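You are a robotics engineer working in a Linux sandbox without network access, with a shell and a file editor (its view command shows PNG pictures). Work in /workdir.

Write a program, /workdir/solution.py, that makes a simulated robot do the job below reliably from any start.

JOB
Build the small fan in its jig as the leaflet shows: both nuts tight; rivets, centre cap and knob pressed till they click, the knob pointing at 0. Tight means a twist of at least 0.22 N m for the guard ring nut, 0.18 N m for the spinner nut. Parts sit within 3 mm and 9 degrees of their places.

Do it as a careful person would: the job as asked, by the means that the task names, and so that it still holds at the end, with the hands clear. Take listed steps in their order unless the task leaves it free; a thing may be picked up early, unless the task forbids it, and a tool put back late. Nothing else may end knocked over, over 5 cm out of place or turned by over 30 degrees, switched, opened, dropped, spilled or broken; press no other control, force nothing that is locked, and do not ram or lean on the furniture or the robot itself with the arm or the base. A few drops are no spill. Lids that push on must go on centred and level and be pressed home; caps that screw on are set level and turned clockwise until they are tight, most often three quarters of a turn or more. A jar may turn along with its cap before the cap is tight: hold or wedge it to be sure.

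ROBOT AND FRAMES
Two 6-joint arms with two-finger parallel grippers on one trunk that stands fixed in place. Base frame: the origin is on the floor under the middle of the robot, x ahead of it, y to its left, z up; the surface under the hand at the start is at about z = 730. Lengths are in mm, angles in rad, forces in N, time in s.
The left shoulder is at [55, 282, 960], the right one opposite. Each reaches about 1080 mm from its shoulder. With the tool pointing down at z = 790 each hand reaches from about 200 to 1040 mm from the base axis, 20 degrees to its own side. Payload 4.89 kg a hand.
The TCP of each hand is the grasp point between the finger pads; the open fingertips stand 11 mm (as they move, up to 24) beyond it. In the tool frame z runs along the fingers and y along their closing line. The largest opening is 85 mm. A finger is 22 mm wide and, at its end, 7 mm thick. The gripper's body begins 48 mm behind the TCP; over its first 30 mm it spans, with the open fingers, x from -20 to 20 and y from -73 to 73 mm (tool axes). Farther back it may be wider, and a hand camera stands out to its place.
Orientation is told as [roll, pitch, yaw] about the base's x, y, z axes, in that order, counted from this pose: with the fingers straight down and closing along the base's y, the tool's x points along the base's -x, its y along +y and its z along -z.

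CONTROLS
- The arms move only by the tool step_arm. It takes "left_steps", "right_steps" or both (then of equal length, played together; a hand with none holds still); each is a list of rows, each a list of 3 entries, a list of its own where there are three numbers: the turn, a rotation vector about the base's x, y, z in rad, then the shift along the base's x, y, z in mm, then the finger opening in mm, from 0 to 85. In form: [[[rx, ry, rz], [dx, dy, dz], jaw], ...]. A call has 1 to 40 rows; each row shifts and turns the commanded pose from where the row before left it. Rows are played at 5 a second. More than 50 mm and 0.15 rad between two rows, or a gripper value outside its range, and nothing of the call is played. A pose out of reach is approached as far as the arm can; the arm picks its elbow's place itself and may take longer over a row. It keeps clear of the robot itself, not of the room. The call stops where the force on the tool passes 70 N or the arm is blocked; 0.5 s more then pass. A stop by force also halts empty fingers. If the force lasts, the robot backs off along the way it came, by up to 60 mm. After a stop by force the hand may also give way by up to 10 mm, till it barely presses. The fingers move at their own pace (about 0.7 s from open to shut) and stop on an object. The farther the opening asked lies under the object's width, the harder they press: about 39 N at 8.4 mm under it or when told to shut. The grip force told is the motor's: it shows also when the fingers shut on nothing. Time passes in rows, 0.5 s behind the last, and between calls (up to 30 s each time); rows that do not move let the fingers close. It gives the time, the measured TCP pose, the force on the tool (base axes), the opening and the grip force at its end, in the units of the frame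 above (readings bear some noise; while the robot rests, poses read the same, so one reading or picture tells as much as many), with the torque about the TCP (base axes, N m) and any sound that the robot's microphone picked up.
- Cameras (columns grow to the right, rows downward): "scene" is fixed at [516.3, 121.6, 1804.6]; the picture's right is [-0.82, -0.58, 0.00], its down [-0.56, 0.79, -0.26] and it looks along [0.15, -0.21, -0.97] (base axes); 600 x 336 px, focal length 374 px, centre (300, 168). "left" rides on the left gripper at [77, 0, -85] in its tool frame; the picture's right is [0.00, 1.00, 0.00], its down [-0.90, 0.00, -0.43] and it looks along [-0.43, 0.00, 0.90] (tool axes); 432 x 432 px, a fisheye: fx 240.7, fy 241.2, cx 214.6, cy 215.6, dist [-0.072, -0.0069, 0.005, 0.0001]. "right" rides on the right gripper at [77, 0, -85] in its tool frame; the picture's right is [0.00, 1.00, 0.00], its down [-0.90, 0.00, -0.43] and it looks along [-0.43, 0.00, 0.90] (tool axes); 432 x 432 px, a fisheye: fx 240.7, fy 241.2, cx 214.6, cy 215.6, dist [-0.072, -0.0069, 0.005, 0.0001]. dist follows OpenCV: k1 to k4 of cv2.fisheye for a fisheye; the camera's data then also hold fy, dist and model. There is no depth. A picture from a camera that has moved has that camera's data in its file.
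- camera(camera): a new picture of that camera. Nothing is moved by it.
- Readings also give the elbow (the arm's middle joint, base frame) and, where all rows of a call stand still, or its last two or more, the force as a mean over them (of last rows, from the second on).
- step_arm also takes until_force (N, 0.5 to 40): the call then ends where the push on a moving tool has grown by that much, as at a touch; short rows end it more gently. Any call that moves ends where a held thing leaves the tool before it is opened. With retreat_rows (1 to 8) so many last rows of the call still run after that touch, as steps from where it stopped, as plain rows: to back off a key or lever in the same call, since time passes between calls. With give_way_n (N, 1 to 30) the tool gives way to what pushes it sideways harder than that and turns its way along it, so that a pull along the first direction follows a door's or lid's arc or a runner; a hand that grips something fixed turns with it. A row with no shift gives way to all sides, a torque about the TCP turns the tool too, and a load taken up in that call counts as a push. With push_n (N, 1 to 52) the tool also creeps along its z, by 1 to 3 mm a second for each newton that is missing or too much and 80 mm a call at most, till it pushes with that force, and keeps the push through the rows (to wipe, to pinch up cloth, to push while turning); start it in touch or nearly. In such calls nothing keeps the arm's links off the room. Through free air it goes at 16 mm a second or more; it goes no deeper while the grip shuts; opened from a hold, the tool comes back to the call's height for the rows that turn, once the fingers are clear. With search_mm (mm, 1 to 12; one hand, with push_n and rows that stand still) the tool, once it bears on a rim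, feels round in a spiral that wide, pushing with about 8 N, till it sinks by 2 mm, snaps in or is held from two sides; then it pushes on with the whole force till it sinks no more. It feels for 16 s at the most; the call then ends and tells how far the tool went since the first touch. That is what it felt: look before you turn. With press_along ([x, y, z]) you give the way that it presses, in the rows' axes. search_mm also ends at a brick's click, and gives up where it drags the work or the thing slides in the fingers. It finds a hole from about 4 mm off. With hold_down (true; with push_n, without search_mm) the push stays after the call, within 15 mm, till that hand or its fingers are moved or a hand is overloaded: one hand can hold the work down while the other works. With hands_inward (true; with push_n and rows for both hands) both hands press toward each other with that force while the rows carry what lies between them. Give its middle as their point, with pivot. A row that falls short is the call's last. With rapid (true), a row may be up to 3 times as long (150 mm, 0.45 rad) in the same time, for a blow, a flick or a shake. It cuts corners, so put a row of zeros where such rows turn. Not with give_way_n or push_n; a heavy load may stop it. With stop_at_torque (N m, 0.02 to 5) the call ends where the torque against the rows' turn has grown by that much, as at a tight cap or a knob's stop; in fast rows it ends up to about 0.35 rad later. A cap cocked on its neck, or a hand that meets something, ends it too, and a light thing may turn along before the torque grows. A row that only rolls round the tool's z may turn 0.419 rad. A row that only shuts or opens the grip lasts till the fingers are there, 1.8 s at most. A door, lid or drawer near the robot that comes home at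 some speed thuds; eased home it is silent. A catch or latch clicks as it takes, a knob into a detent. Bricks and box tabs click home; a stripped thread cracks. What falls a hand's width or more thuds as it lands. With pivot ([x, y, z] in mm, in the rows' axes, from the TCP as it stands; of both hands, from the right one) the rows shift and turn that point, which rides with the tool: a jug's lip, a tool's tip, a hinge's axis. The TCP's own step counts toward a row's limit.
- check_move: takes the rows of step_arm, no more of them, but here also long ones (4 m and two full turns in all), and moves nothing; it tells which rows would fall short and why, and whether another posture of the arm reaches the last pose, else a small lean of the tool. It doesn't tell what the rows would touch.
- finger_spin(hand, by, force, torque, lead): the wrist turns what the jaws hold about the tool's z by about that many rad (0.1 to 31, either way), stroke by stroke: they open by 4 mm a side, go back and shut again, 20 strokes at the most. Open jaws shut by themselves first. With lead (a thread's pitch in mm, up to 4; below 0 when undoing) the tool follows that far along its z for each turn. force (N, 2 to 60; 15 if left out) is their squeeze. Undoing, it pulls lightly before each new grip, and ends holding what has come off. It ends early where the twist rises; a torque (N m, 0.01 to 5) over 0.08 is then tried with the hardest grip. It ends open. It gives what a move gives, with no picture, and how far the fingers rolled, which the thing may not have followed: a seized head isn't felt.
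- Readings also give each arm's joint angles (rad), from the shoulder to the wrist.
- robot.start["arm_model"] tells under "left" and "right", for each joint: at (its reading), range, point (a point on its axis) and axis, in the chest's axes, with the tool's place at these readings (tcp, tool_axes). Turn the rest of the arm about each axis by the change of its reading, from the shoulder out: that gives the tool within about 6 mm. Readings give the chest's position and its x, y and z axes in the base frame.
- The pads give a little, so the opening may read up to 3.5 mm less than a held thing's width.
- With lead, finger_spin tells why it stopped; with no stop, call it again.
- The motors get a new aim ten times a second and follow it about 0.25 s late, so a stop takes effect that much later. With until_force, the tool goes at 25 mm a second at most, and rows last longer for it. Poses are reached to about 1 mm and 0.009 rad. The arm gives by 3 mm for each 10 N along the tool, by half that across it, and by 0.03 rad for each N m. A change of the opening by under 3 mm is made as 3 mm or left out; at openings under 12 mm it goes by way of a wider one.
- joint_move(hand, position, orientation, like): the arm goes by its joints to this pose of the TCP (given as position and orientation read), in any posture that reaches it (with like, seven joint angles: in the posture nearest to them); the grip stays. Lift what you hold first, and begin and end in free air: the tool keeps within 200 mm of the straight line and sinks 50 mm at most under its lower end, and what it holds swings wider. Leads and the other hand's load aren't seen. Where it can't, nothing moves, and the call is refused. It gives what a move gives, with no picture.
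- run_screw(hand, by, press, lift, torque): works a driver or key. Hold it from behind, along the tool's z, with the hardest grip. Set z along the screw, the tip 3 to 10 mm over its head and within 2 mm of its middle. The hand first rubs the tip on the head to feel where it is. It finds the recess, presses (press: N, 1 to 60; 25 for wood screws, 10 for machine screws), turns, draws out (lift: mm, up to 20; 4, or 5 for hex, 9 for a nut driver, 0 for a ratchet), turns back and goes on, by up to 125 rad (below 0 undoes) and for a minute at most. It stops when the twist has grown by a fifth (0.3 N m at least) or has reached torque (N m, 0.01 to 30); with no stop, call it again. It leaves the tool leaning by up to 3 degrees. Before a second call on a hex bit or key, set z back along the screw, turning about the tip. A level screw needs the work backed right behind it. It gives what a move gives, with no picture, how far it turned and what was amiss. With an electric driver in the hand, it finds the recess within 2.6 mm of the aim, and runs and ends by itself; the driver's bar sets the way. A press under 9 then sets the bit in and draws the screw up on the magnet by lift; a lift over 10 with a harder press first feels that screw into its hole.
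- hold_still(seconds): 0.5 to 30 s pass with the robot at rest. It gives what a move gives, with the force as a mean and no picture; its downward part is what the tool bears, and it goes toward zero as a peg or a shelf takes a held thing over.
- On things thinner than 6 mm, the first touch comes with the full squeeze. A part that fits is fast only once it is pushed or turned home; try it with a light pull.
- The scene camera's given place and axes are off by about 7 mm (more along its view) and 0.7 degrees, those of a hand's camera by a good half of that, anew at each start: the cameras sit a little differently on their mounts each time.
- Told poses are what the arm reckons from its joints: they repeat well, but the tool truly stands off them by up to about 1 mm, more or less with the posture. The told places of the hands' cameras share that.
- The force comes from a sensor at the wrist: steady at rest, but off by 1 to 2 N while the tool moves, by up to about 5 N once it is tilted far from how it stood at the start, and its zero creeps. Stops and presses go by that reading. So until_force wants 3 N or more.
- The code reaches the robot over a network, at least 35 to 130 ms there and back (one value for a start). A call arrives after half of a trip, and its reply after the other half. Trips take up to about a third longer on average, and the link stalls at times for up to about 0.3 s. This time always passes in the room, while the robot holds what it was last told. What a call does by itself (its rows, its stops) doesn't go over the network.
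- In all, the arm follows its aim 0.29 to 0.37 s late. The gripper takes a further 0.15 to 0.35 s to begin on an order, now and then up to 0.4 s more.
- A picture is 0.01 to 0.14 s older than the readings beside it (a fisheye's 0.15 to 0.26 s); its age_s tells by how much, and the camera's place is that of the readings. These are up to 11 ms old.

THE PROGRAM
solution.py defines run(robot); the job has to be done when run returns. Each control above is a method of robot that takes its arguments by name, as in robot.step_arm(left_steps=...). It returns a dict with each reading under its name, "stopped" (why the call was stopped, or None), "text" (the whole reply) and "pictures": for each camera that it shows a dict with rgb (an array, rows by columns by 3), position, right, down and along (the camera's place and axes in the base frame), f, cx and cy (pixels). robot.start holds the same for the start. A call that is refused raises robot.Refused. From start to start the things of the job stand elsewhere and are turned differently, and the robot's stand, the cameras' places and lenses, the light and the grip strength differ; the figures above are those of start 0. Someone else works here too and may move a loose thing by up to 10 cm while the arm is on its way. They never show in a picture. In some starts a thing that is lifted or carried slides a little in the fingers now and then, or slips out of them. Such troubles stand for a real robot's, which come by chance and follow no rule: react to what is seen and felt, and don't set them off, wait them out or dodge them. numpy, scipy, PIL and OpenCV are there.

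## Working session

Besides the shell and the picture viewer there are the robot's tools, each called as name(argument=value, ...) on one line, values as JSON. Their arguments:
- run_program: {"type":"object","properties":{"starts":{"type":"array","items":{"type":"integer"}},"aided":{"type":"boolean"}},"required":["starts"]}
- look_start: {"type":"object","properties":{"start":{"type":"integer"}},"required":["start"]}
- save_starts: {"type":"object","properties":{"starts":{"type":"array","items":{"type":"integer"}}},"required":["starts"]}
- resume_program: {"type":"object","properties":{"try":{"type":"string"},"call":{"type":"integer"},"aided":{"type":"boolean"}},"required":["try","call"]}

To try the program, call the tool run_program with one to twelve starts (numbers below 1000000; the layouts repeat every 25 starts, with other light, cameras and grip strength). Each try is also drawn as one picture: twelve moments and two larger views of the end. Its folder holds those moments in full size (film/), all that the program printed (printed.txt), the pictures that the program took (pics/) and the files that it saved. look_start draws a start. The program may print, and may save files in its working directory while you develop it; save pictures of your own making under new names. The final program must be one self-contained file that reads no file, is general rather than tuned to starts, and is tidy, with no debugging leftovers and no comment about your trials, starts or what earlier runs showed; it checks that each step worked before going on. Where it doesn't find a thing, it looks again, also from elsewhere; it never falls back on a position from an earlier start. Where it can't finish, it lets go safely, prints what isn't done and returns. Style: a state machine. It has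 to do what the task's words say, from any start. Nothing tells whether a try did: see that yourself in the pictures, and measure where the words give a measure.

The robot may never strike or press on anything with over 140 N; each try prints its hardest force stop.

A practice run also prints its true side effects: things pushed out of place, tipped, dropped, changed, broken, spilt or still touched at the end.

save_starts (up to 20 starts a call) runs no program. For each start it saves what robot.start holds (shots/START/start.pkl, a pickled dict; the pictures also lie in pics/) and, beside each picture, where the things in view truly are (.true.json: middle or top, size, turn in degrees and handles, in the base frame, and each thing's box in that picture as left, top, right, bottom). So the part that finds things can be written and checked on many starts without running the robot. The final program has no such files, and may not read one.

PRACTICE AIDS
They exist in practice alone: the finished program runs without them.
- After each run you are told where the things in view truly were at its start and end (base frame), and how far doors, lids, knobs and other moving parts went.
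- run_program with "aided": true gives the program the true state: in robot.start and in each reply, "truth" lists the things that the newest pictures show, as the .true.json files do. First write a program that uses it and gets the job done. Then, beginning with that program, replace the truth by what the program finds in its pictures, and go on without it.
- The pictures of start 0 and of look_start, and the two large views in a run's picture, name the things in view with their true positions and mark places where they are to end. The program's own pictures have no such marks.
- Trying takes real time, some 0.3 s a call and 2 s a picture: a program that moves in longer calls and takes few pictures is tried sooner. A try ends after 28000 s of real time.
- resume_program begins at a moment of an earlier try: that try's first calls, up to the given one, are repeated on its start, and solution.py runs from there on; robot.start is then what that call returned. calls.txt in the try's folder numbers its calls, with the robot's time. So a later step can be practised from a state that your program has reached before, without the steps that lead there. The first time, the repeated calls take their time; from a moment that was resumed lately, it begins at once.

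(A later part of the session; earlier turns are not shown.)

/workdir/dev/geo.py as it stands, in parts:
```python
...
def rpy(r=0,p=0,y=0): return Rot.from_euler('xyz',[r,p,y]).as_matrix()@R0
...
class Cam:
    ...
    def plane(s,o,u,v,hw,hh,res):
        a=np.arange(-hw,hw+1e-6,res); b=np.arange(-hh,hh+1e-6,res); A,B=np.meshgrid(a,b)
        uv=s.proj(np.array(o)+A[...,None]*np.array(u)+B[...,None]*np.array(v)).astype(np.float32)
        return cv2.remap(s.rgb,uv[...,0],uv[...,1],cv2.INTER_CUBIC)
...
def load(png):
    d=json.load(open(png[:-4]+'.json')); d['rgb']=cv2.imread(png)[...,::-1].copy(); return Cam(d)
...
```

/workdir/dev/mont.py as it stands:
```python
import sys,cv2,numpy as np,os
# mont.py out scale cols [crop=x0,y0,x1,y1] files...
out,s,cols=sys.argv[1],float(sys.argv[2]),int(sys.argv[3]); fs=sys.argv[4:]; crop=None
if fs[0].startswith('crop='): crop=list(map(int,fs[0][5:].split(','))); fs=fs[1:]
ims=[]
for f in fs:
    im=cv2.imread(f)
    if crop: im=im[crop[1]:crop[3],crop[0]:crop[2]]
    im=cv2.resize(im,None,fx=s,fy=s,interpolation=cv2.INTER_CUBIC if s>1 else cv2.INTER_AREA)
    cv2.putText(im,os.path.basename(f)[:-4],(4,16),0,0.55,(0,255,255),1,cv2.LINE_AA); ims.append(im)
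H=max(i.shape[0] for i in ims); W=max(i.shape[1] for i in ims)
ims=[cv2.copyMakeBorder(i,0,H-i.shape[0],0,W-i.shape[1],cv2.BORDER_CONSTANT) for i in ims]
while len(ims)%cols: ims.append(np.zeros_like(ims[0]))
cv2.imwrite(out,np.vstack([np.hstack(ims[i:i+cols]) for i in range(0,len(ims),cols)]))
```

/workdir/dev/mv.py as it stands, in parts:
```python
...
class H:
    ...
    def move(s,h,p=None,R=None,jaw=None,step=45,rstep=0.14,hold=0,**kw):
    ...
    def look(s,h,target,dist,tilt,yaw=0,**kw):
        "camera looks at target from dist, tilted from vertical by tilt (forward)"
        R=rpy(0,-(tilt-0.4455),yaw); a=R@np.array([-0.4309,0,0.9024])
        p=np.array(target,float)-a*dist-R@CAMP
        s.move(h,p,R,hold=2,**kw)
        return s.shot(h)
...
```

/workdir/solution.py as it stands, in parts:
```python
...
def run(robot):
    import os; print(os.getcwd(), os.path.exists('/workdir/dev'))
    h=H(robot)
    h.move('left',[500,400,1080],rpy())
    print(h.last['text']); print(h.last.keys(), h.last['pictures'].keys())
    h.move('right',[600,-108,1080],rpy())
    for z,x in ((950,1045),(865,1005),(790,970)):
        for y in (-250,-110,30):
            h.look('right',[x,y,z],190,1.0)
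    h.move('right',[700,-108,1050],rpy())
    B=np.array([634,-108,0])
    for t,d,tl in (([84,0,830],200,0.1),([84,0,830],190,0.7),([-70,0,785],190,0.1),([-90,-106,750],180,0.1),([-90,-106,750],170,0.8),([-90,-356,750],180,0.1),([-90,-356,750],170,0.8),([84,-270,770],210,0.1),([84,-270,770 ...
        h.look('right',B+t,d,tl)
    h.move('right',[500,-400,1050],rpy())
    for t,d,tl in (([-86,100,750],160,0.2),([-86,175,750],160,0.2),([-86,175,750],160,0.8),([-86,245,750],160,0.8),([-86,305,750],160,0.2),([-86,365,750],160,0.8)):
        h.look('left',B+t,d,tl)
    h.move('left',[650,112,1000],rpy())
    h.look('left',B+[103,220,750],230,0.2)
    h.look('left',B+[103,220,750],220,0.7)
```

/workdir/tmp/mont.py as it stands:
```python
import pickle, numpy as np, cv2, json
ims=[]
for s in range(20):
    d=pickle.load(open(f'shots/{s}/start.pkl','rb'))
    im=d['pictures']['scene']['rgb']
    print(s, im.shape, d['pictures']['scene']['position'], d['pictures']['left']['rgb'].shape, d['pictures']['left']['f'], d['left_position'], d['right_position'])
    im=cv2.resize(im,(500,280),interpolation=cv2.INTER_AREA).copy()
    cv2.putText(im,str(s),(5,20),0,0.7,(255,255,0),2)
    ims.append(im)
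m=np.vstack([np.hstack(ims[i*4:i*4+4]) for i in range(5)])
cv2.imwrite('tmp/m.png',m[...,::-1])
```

View /workdir/tmp/m.png

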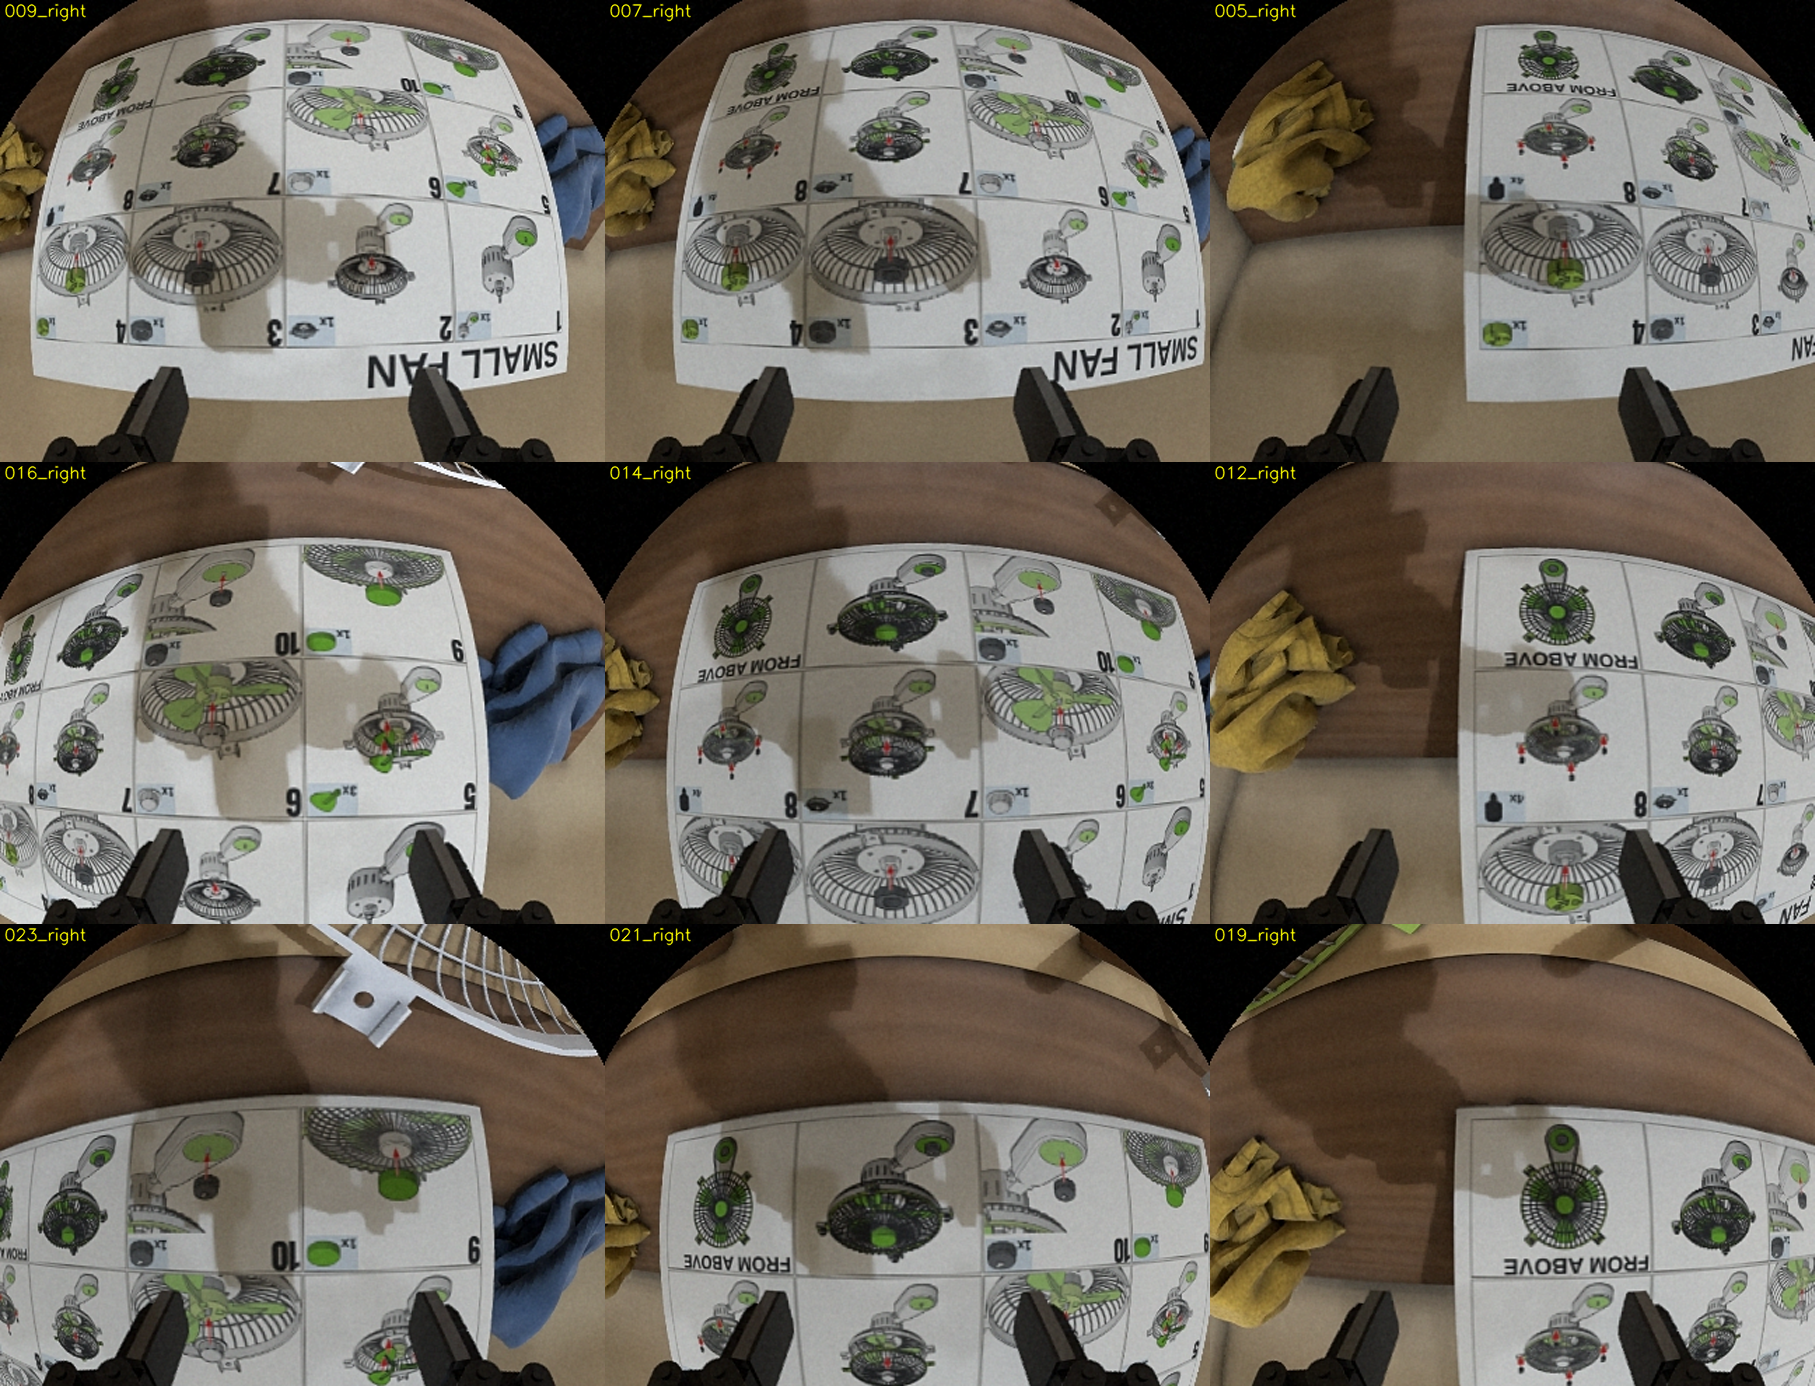

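```bash
cd /workdir; P=runs/004_start10/pics; python3 dev/mont.py tmp/m.png 2.2 3 crop=76,70,356,330 $P/0{27,29,32,34,36,39}_right.png;  python3 dev/mont.py tmp/m2.png 3.3 3 crop=126,130,306,300 $P/0{50,52,54,57,59,61}_left.png
```

```text
(no output)
```

View /workdir/tmp/m.png

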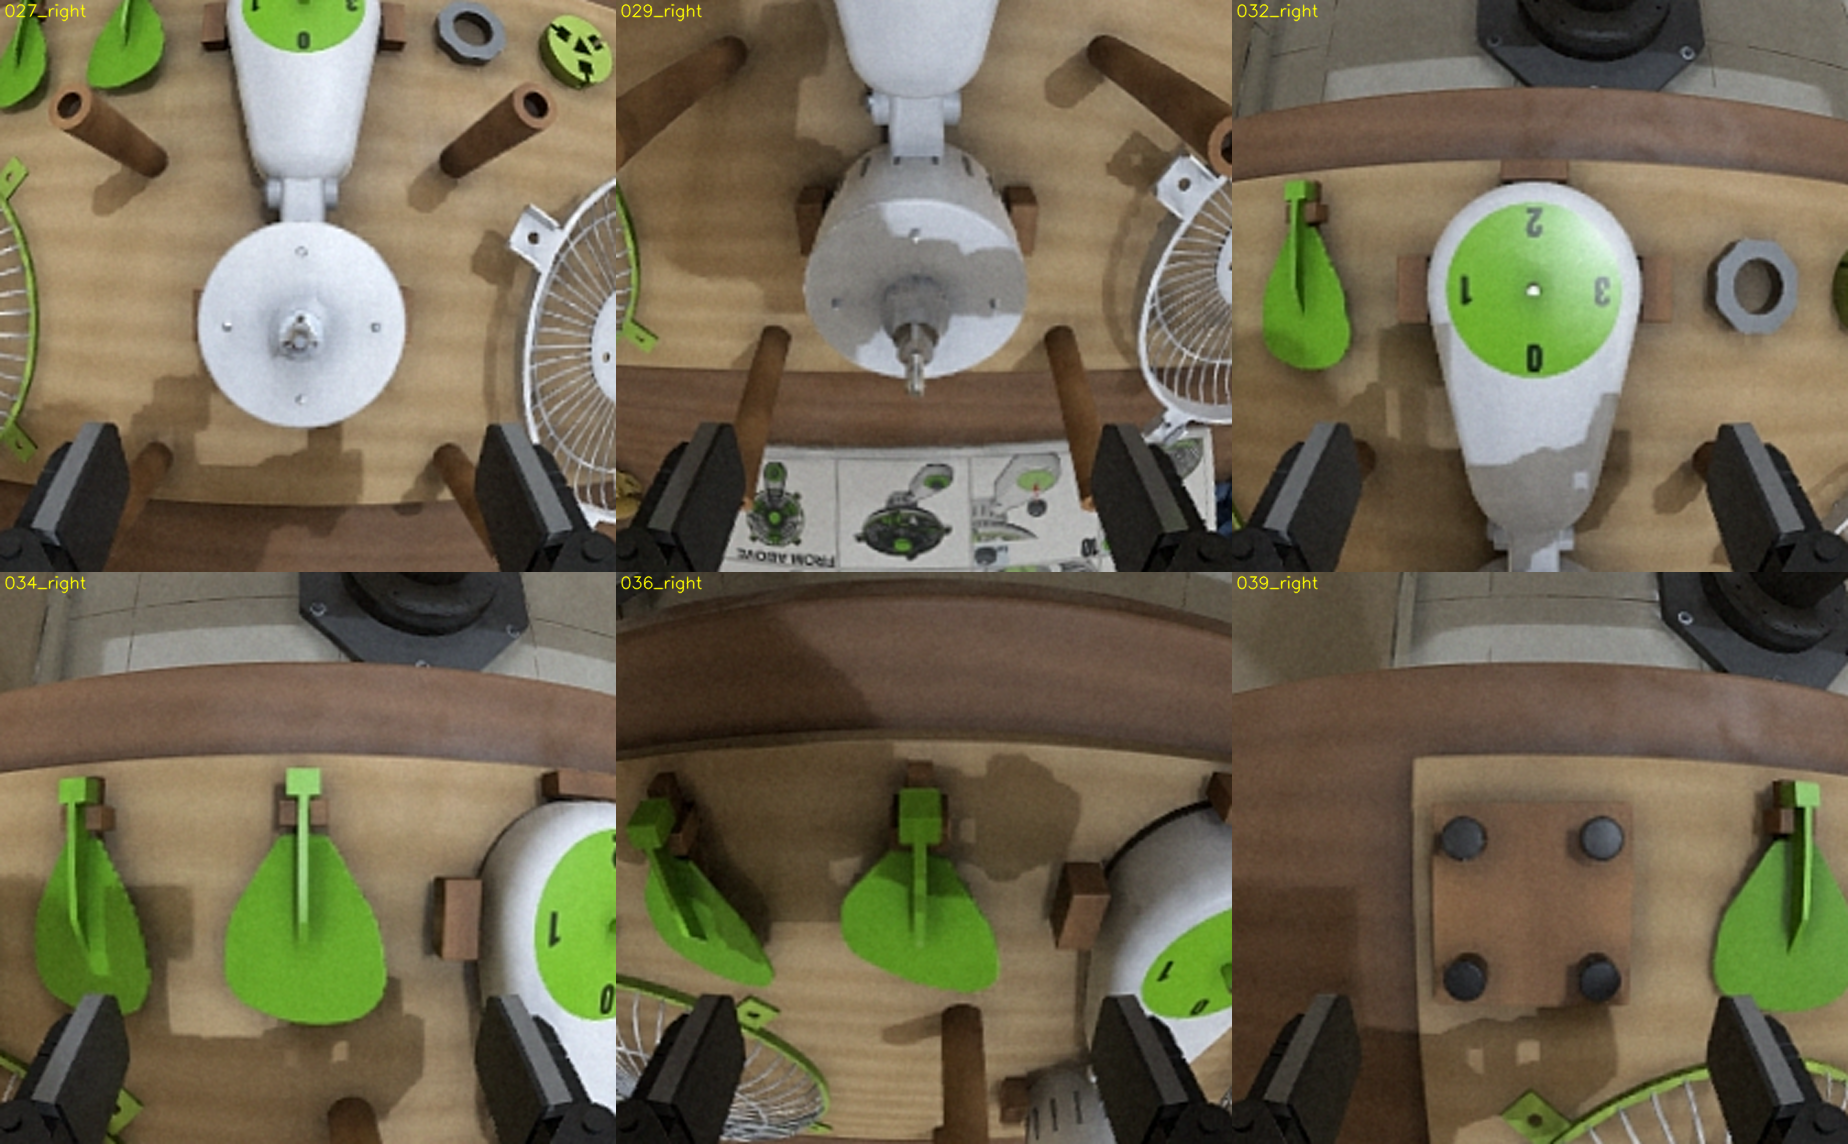

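View /workdir/tmp/m2.png

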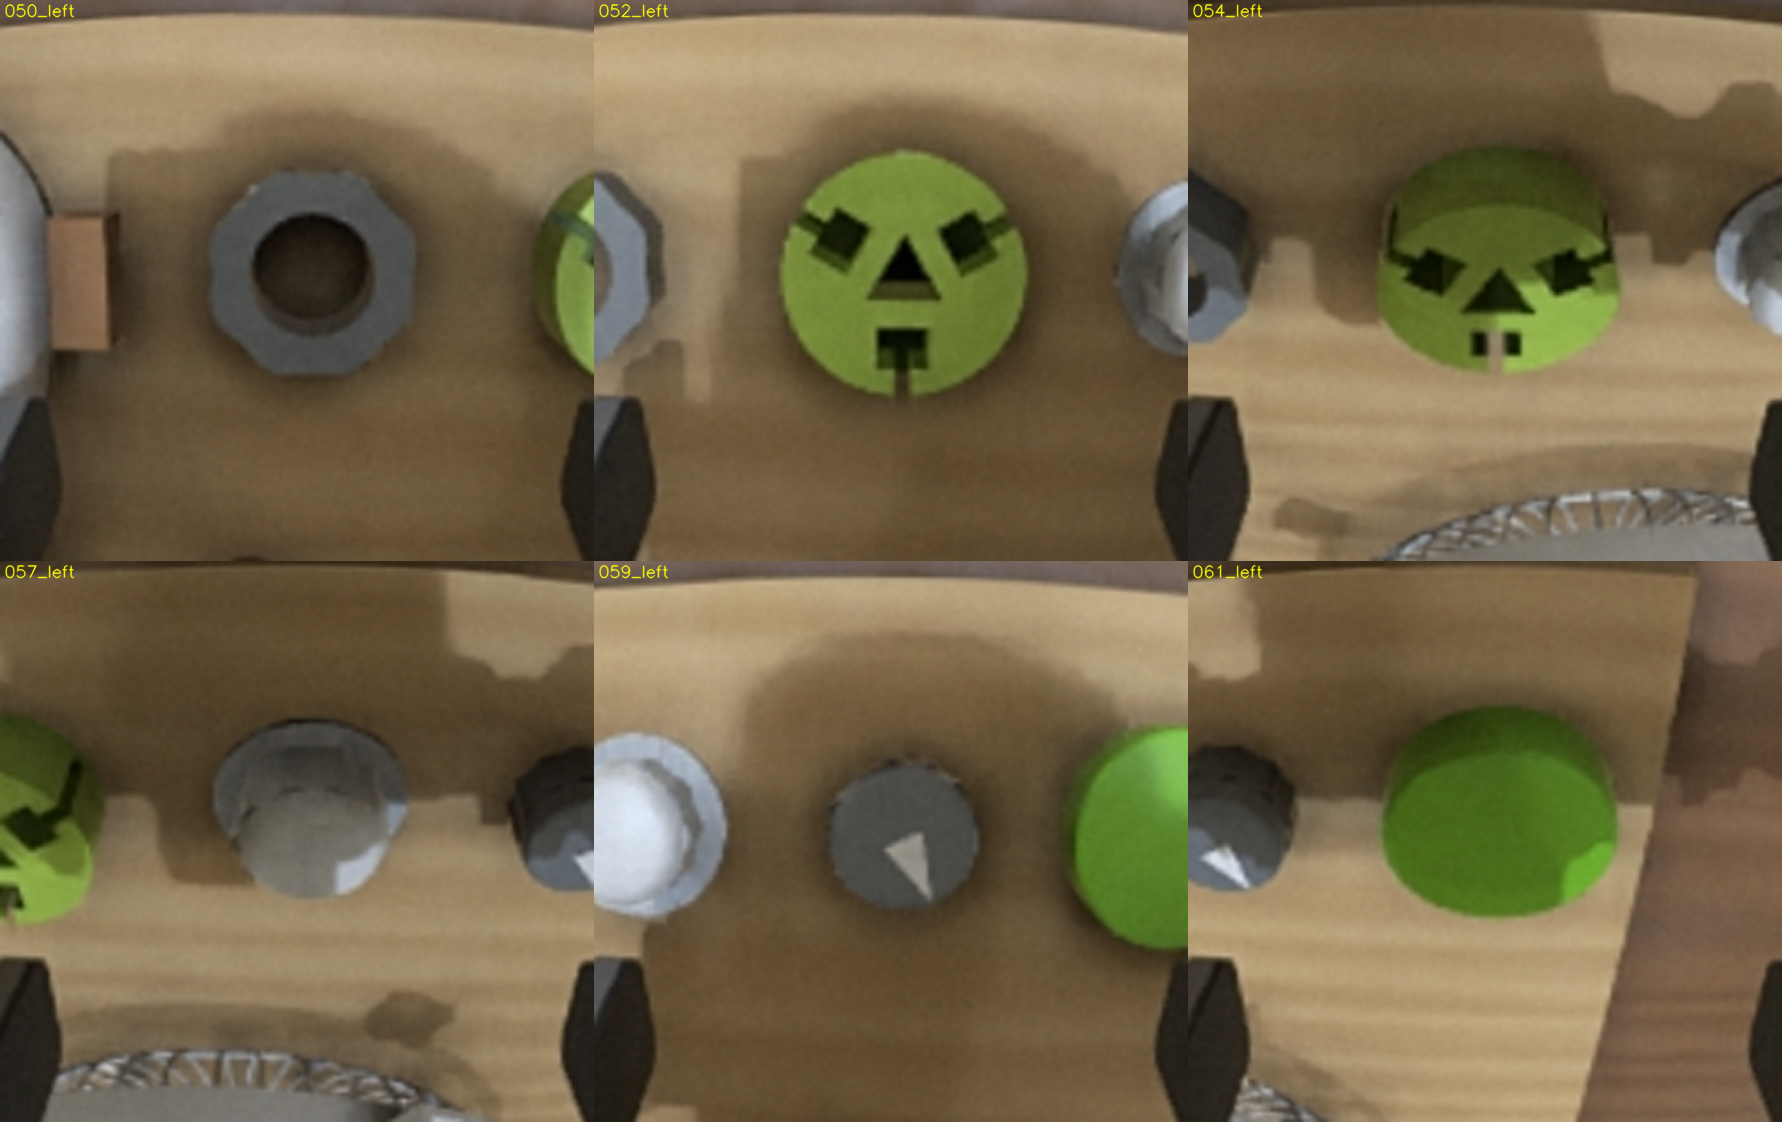

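```bash
cd /workdir; P=runs/004_start10/pics; python3 dev/mont.py tmp/m.png 2.1 2 crop=16,50,416,380 $P/0{43,46}_right.png $P/0{65,67}_left.png; python3 dev/mont.py tmp/m2.png 5 2 crop=140,140,290,270 $P/0{41,29,27,32}_right.png
```

```text
(no output)
```

View /workdir/tmp/m.png

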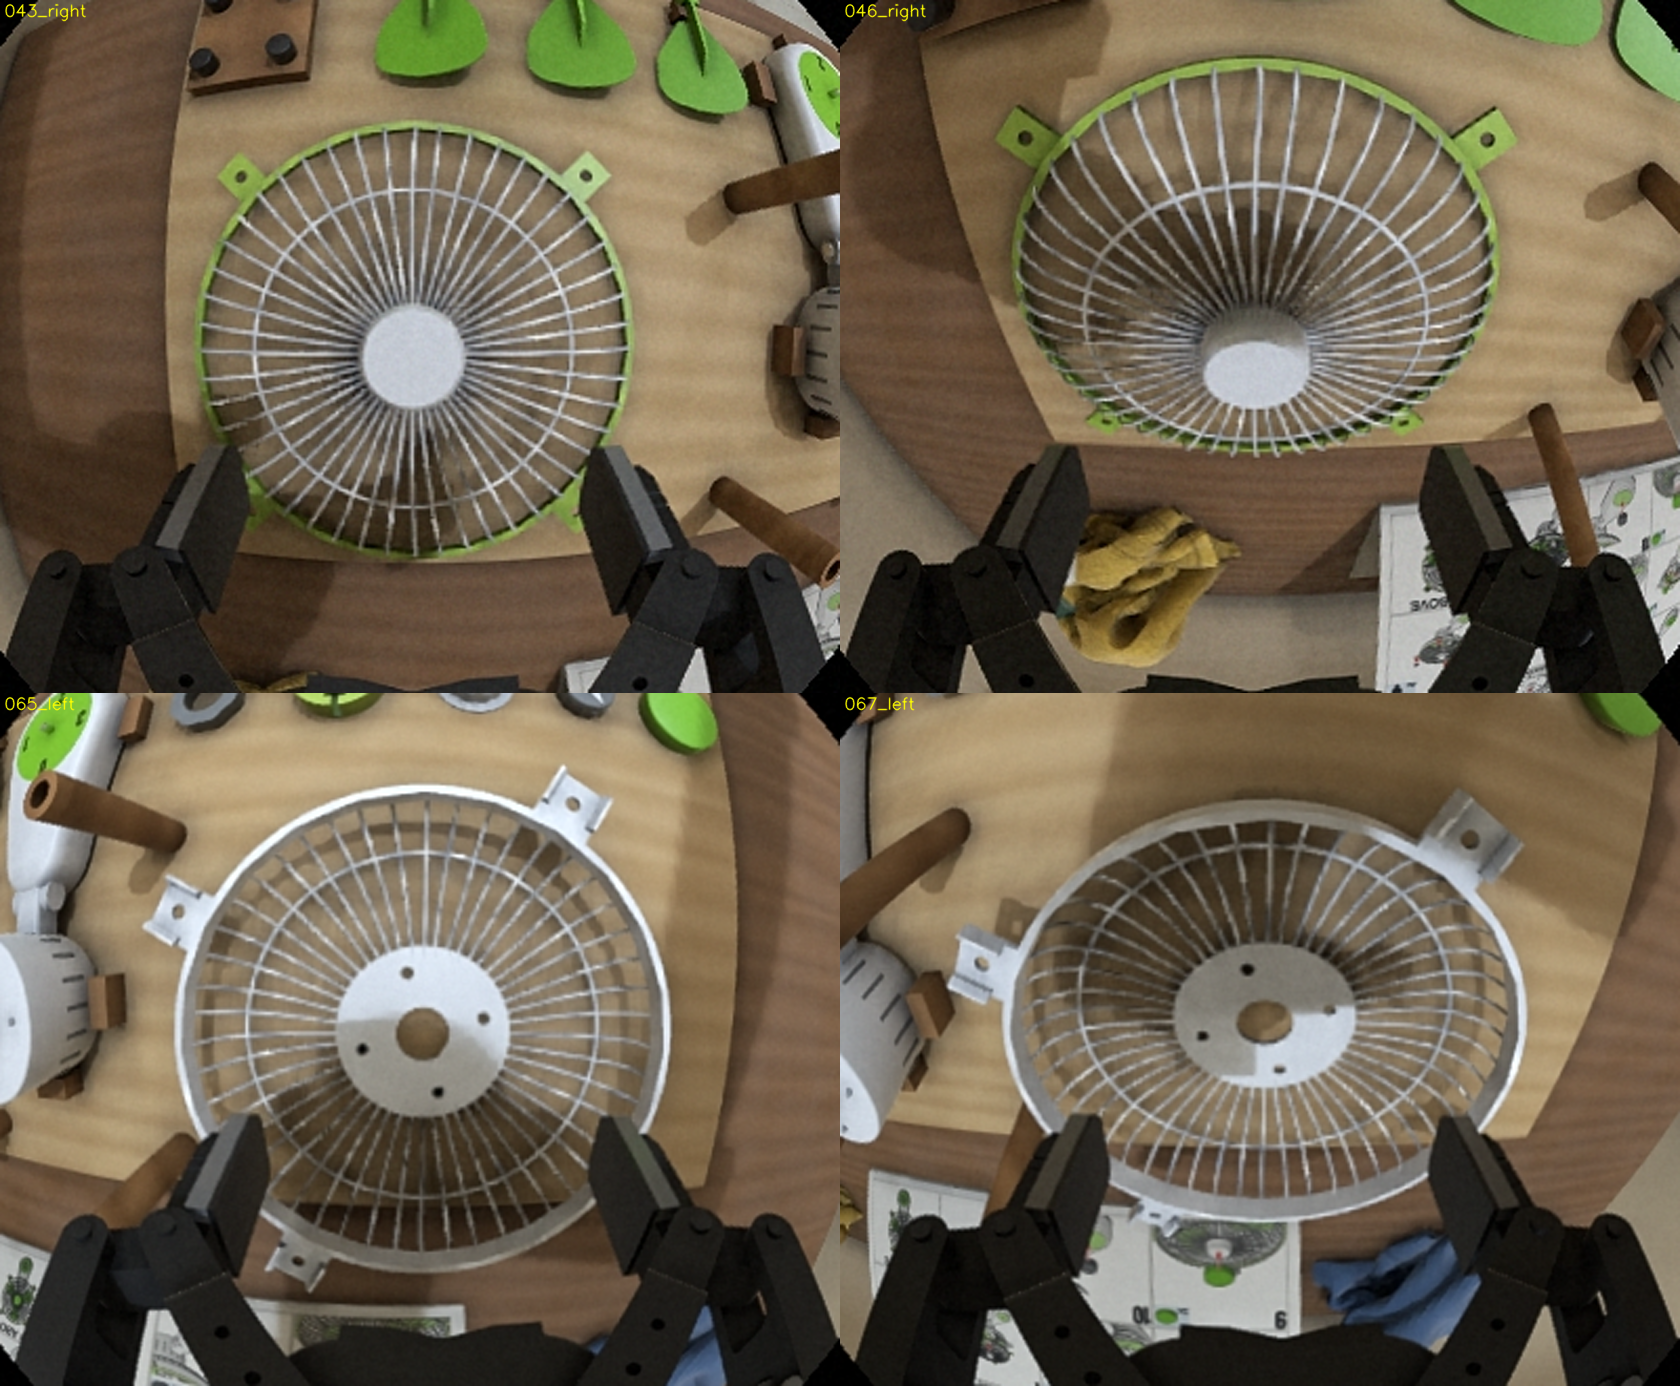

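View /workdir/tmp/m2.png

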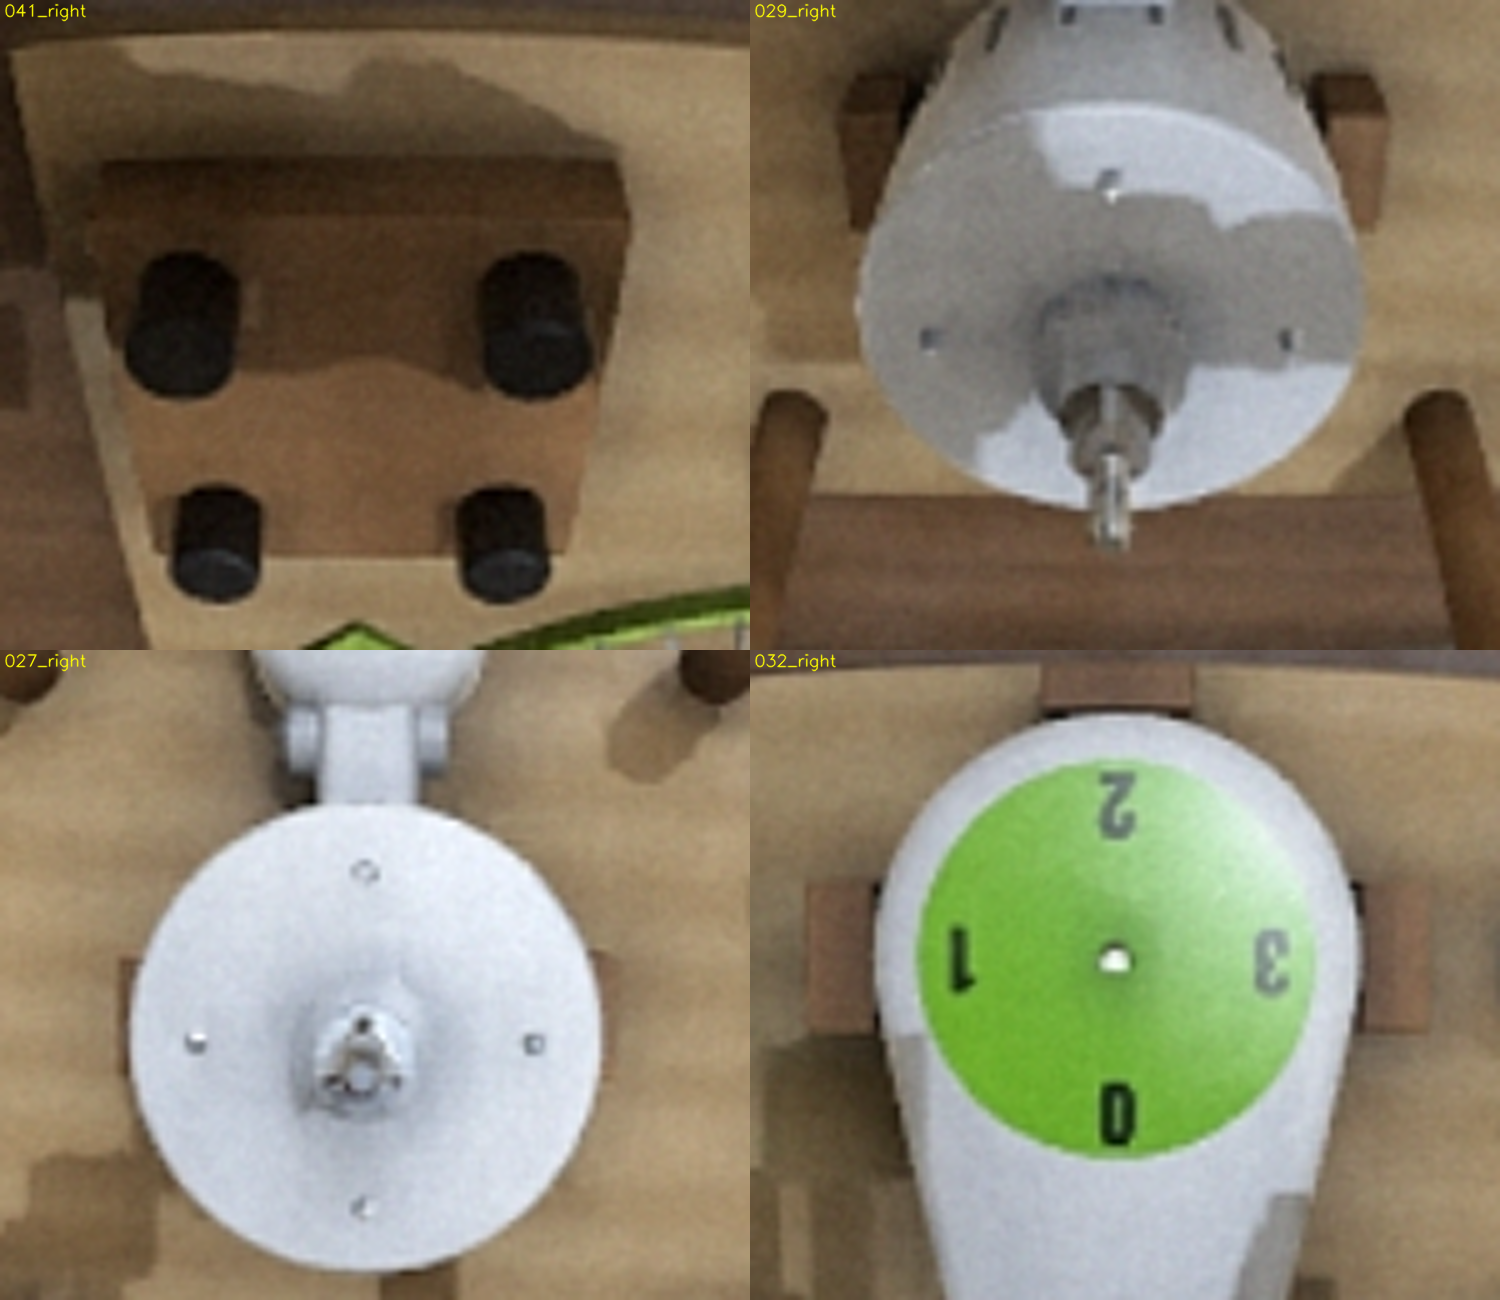

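```bash
cd /workdir; cat > dev/e1.py <<'E'
def run(robot):
    h=H(robot)
    B=np.array([t for t in robot.start['truth'] if t['name']=='small fan body'][0]['centre'])*[1,1,0]
    h.move('left',[500,400,1080],rpy())
    h.move('right',B+[-100,0,1000],rpy())
    h.look('right',B+[84,0,845],140,1.45)
    h.look('right',B+[84,0,845],140,0.0)
    h.move('right',B+[-100,0,950],rpy(0,-0.9,0))
    h.look('right',B+[-86,0,790],130,1.45)
    h.move('right',B+[-150,0,880])
    h.move('right',B+[-150,-184,880])
    h.look('right',B+[-115,-184,752],130,1.45)
    h.look('right',B+[-115,-356,752],130,1.45)
    h.move('right',B+[-150,-356,900])
    h.move('right',B+[-100,-270,900],rpy(0,-0.5,np.pi/2))
    h.look('right',B+[-100,-262,752],140,1.1,np.pi/2)
    h.move('right',B+[-100,-270,900],rpy(0,-0.5,0))
    h.look('right',B+[84,-270,765],220,1.3)
    h.move('right',[500,-400,1050],rpy())
    h.move('left',B+[-150,100,950],rpy(0,-0.9,0))
    h.look('left',B+[-86,135,750],140,1.45)
    h.look('left',B+[-86,265,750],140,1.45)
    h.look('left',B+[-86,345,750],140,1.45)
    h.move('left',B+[-150,345,900])
    h.move('left',B+[-50,220,900])
    h.look('left',B+[40,260,785],150,1.35)
    h.move('left',B+[-50,220,1000])
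    h.move('left',B+[84,100,1000],rpy(0,-0.9,-np.pi/2))
    h.look('left',B+[84,0,845],140,1.4,-np.pi/2)
    h.move('left',B+[84,100,1000],rpy(0,-0.9,-np.pi/2))
E
cat dev/geo.py dev/mv.py dev/e1.py > solution.py
cat > dev/view.py <<'E'
import sys; sys.path.insert(0,'/workdir/dev')
from geo import *
def grid(c,o,ax,hw,hh,res,step=10):
    u,v={'z':([0,-1,0],[-1,0,0]),'x':([0,-1,0],[0,0,-1]),'y':([1,0,0],[0,0,-1])}[ax]
    im=c.plane(o,u,v,hw,hh,res)[...,::-1].copy(); ov=im.copy()
    iu=int(np.argmax(np.abs(u))); iv=int(np.argmax(np.abs(v)))
    for a in np.arange(-(hw//step)*step,hw+1,step):
        x=int(round((a+hw)/res)); cv2.line(ov,(x,0),(x,im.shape[0]),(255,255,0),1); cv2.putText(im,'%g'%(a*u[iu]),(x+2,12),0,0.4,(0,255,255),1); cv2.putText(ov,'%g'%(a*u[iu]),(x+2,12),0,0.4,(0,255,255),1)
    for b in np.arange(-(hh//step)*step,hh+1,step):
        y=int(round((b+hh)/res)); cv2.line(ov,(0,y),(im.shape[1],y),(255,255,0),1); t='%g'%(b*v[iv]+(o[2] if iv==2 else 0)); cv2.putText(im,t,(2,y-2),0,0.4,(0,255,255),1); cv2.putText(ov,t,(2,y-2),0,0.4,(0,255,255),1)
    return cv2.addWeighted(im,0.7,ov,0.3,0)
def sheet(ims,cols,out='/workdir/tmp/m.png'):
    H=max(i.shape[0] for i in ims); W=max(i.shape[1] for i in ims)
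    ims=[cv2.copyMakeBorder(i,0,H-i.shape[0]+3,0,W-i.shape[1]+3,cv2.BORDER_CONSTANT) for i in ims]
    while len(ims)%cols: ims.append(np.zeros_like(ims[0]))
    cv2.imwrite(out,np.vstack([np.hstack(ims[i:i+cols]) for i in range(0,len(ims),cols)]))
E
```

```text
(no output)
```

run_program(starts=[10], aided=true)

```text
start 10: the program ran to its end; ended at 51 s after 39 calls; force stops 0; side effects: none; picture: runs/005_start10/film.png
truly, at the start (base frame, mm): white guard basket middle [737.0, 112.0, 764.0], turned -75.0 degrees; rotor hub middle [548.0, 67.0, 748.0], turned -90.0 degrees; rotor blade middle [544.0, -214.0, 752.0], turned 0.0 degrees; rotor blade middle [544.0, -292.0, 752.0], turned 0.0 degrees; rotor blade middle [544.0, -370.0, 752.0], turned 0.0 degrees; green-rimmed grille middle [718.0, -378.0, 760.0], turned -90.0 degrees; guard ring nut middle [548.0, -8.0, 746.0], turned -90.0 degrees; spinner nut middle [548.0, 137.0, 749.0], turned -90.0 degrees; push rivet middle [523.0, -443.0, 753.0], turned -90.0 degrees; push rivet middle [568.0, -443.0, 753.0], turned -90.0 degrees; push rivet middle [523.0, -486.0, 753.0], turned -90.0 degrees; push rivet middle [568.0, -486.0, 753.0], turned -90.0 degrees; centre cap middle [548.0, 257.0, 747.0], turned -90.0 degrees; dial knob middle [548.0, 197.0, 747.0], turned -65.0 degrees; small fan body middle [634.0, -108.0, 800.0], turned -90.0 degrees; fan jig board middle [663.0, -108.0, 792.0], turned -90.0 degrees
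truly, at the end (base frame, mm): white guard basket middle [737.0, 112.0, 764.0], turned -75.0 degrees; rotor hub middle [548.0, 67.0, 748.0], turned -90.0 degrees; rotor blade middle [544.0, -214.0, 752.0], turned 0.0 degrees; rotor blade middle [544.0, -292.0, 752.0], turned 0.0 degrees; rotor blade middle [544.0, -370.0, 752.0], turned 0.0 degrees; green-rimmed grille middle [718.0, -378.0, 760.0], turned -90.0 degrees; guard ring nut middle [548.0, -8.0, 746.0], turned -90.0 degrees; spinner nut middle [548.0, 137.0, 749.0], turned -90.0 degrees; push rivet middle [523.0, -443.0, 753.0], turned -90.0 degrees; push rivet middle [568.0, -443.0, 753.0], turned -90.0 degrees; push rivet middle [523.0, -486.0, 753.0], turned -90.0 degrees; push rivet middle [568.0, -486.0, 753.0], turned -90.0 degrees; centre cap middle [548.0, 257.0, 747.0], turned -90.0 degrees; dial knob middle [548.0, 197.0, 747.0], turned -65.0 degrees; small fan body middle [634.0, -108.0, 800.0], turned -90.0 degrees; fan jig board middle [663.0, -108.0, 792.0], turned -90.0 degrees
.003, 0.002] F [0.1, -0.1, 0.0] T [0.02, 0.04, 0.0] w 85.2 0.1 stop None ["right joints allow a turn about the tool's z of: [3.316, -2.793]"]
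t31.9 left aim [484.  -8. 950.] at [483.7, -8.5, 949.6] [0.007, -0.897, 0.0] F [-1.3, 0.0, -0.6] T [0.01, -0.12, -0.01] w 85.2 0.1 stop None ["left joints allow a turn about the tool's z of: [3.491, -2.443]"]
t33.9 left aim [522.1  27.  786.2] at [522.5, 27.8, 786.5] [-0.009, -1.005, 0.003] F [-1.6, 0.3, -0.5] T [-0.01, -0.12, -0.04] w 85.2 0.0 stop None ["left joints allow a turn about the tool's z of: [3.491, -2.618]"]
t35.7 left aim [522.1 157.  786.2] at [521.6, 157.0, 786.6] [-0.009, -1.005, 0.003] F [-2.0, 0.3, -0.1] T [-0.02, -0.12, -0.06] w 85.2 0.1 stop None ["left joints allow a turn about the tool's z of: [3.142, -2.793]"]
t37.4 left aim [522.1 237.  786.2] at [522.2, 237.2, 785.6] [0.007, -1.005, -0.002] F [-1.8, 0.0, -0.4] T [0.01, -0.15, -0.02] w 85.2 0.2 stop None ["left joints allow a turn about the tool's z of: [3.142, -2.967]"]
t38.8 left aim [484. 237. 900.] at [483.8, 236.7, 900.0] [0.007, -1.005, -0.002] F [-1.3, 0.5, -1.0] T [-0.02, -0.17, -0.08] w 85.2 0.1 stop None ["left joints allow a turn about the tool's z of: [3.142, -2.793]"]
t40.4 left aim [584. 112. 900.] at [584.7, 111.6, 900.6] [0.01, -1.005, -0.002] F [-1.5, 0.4, -1.0] T [-0.02, -0.19, -0.08] w 85.2 0.0 stop None ["left joints allow a turn about the tool's z of: [3.316, -2.793]"]
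t42.1 left aim [642.1 152.  825.8] at [641.9, 152.5, 825.4] [-0.002, -0.906, 0.002] F [-1.6, 0.3, -0.3] T [-0.02, -0.12, -0.04] w 85.2 0.1 stop None ["left joints allow a turn about the tool's z of: [3.142, -2.793]"]
t43.9 left aim [ 584.  112. 1000.] at [583.3, 111.9, 999.6] [-0.002, -0.906, 0.002] F [-1.6, 0.9, -0.9] T [-0.06, -0.19, -0.12] w 85.2 0.0 stop None ["left joints allow a turn about the tool's z of: [3.316, -2.618]"]
t47.1 left aim [ 718.   -8. 1000.] at [718.3, -8.7, 1000.4] [0.0, -0.897, -1.574] F [-1.5, -0.2, 1.3] T [0.19, -0.19, 0.18] w 85.2 0.2 stop None ["left joints allow a turn about the tool's z of: [1.745, -4.363]"]
t49.0 left aim [718.  -83.9 882.5] at [717.7, -83.4, 882.1] [0.002, -0.958, -1.574] F [-1.0, -0.3, 0.7] T [0.15, -0.14, 0.17] w 85.2 0.0 stop None ["left joints allow a turn about the tool's z of: [1.92, -4.189]"]
t50.7 left aim [ 718.   -8. 1000.] at [718.0, -7.7, 999.6] [0.0, -0.904, -1.566] F [-1.0, -0.3, 0.6] T [0.12, -0.14, 0.15] w 85.2 0.0 stop None ["left joints allow a turn about the tool's z of: [1.745, -4.363]"]
```

```bash
cd /workdir; ls runs/005_start10/pics | grep png | tr '\n' ' '; cat > tmp/t.py <<'E'
import sys,glob; sys.path.insert(0,'dev')
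from view import *
F=sorted(glob.glob('runs/005_start10/pics/*.png'))[3:]
C=[load(f) for f in F]
B=np.array([634,-108,0.])
sheet([grid(C[0],B+[84,0,840],'x',45,30,0.1),grid(C[11],B+[84,0,840],'y',45,30,0.1),grid(C[1],B+[84,0,845],'z',45,30,0.1),grid(C[2],B+[-86,0,790],'x',45,30,0.1),grid(C[3],B+[-128,-184,750],'x',45,20,0.1),grid(C[5],B+[-90,-262,750],'y',48,22,0.1)],2)
E
python3 tmp/t.py
```

```text
000_left.png 000_right.png 000_scene.png 005_right.png 007_right.png 011_right.png 016_right.png 018_right.png 022_right.png 026_right.png 031_left.png 033_left.png 036_left.png 040_left.png 046_left.png 
```

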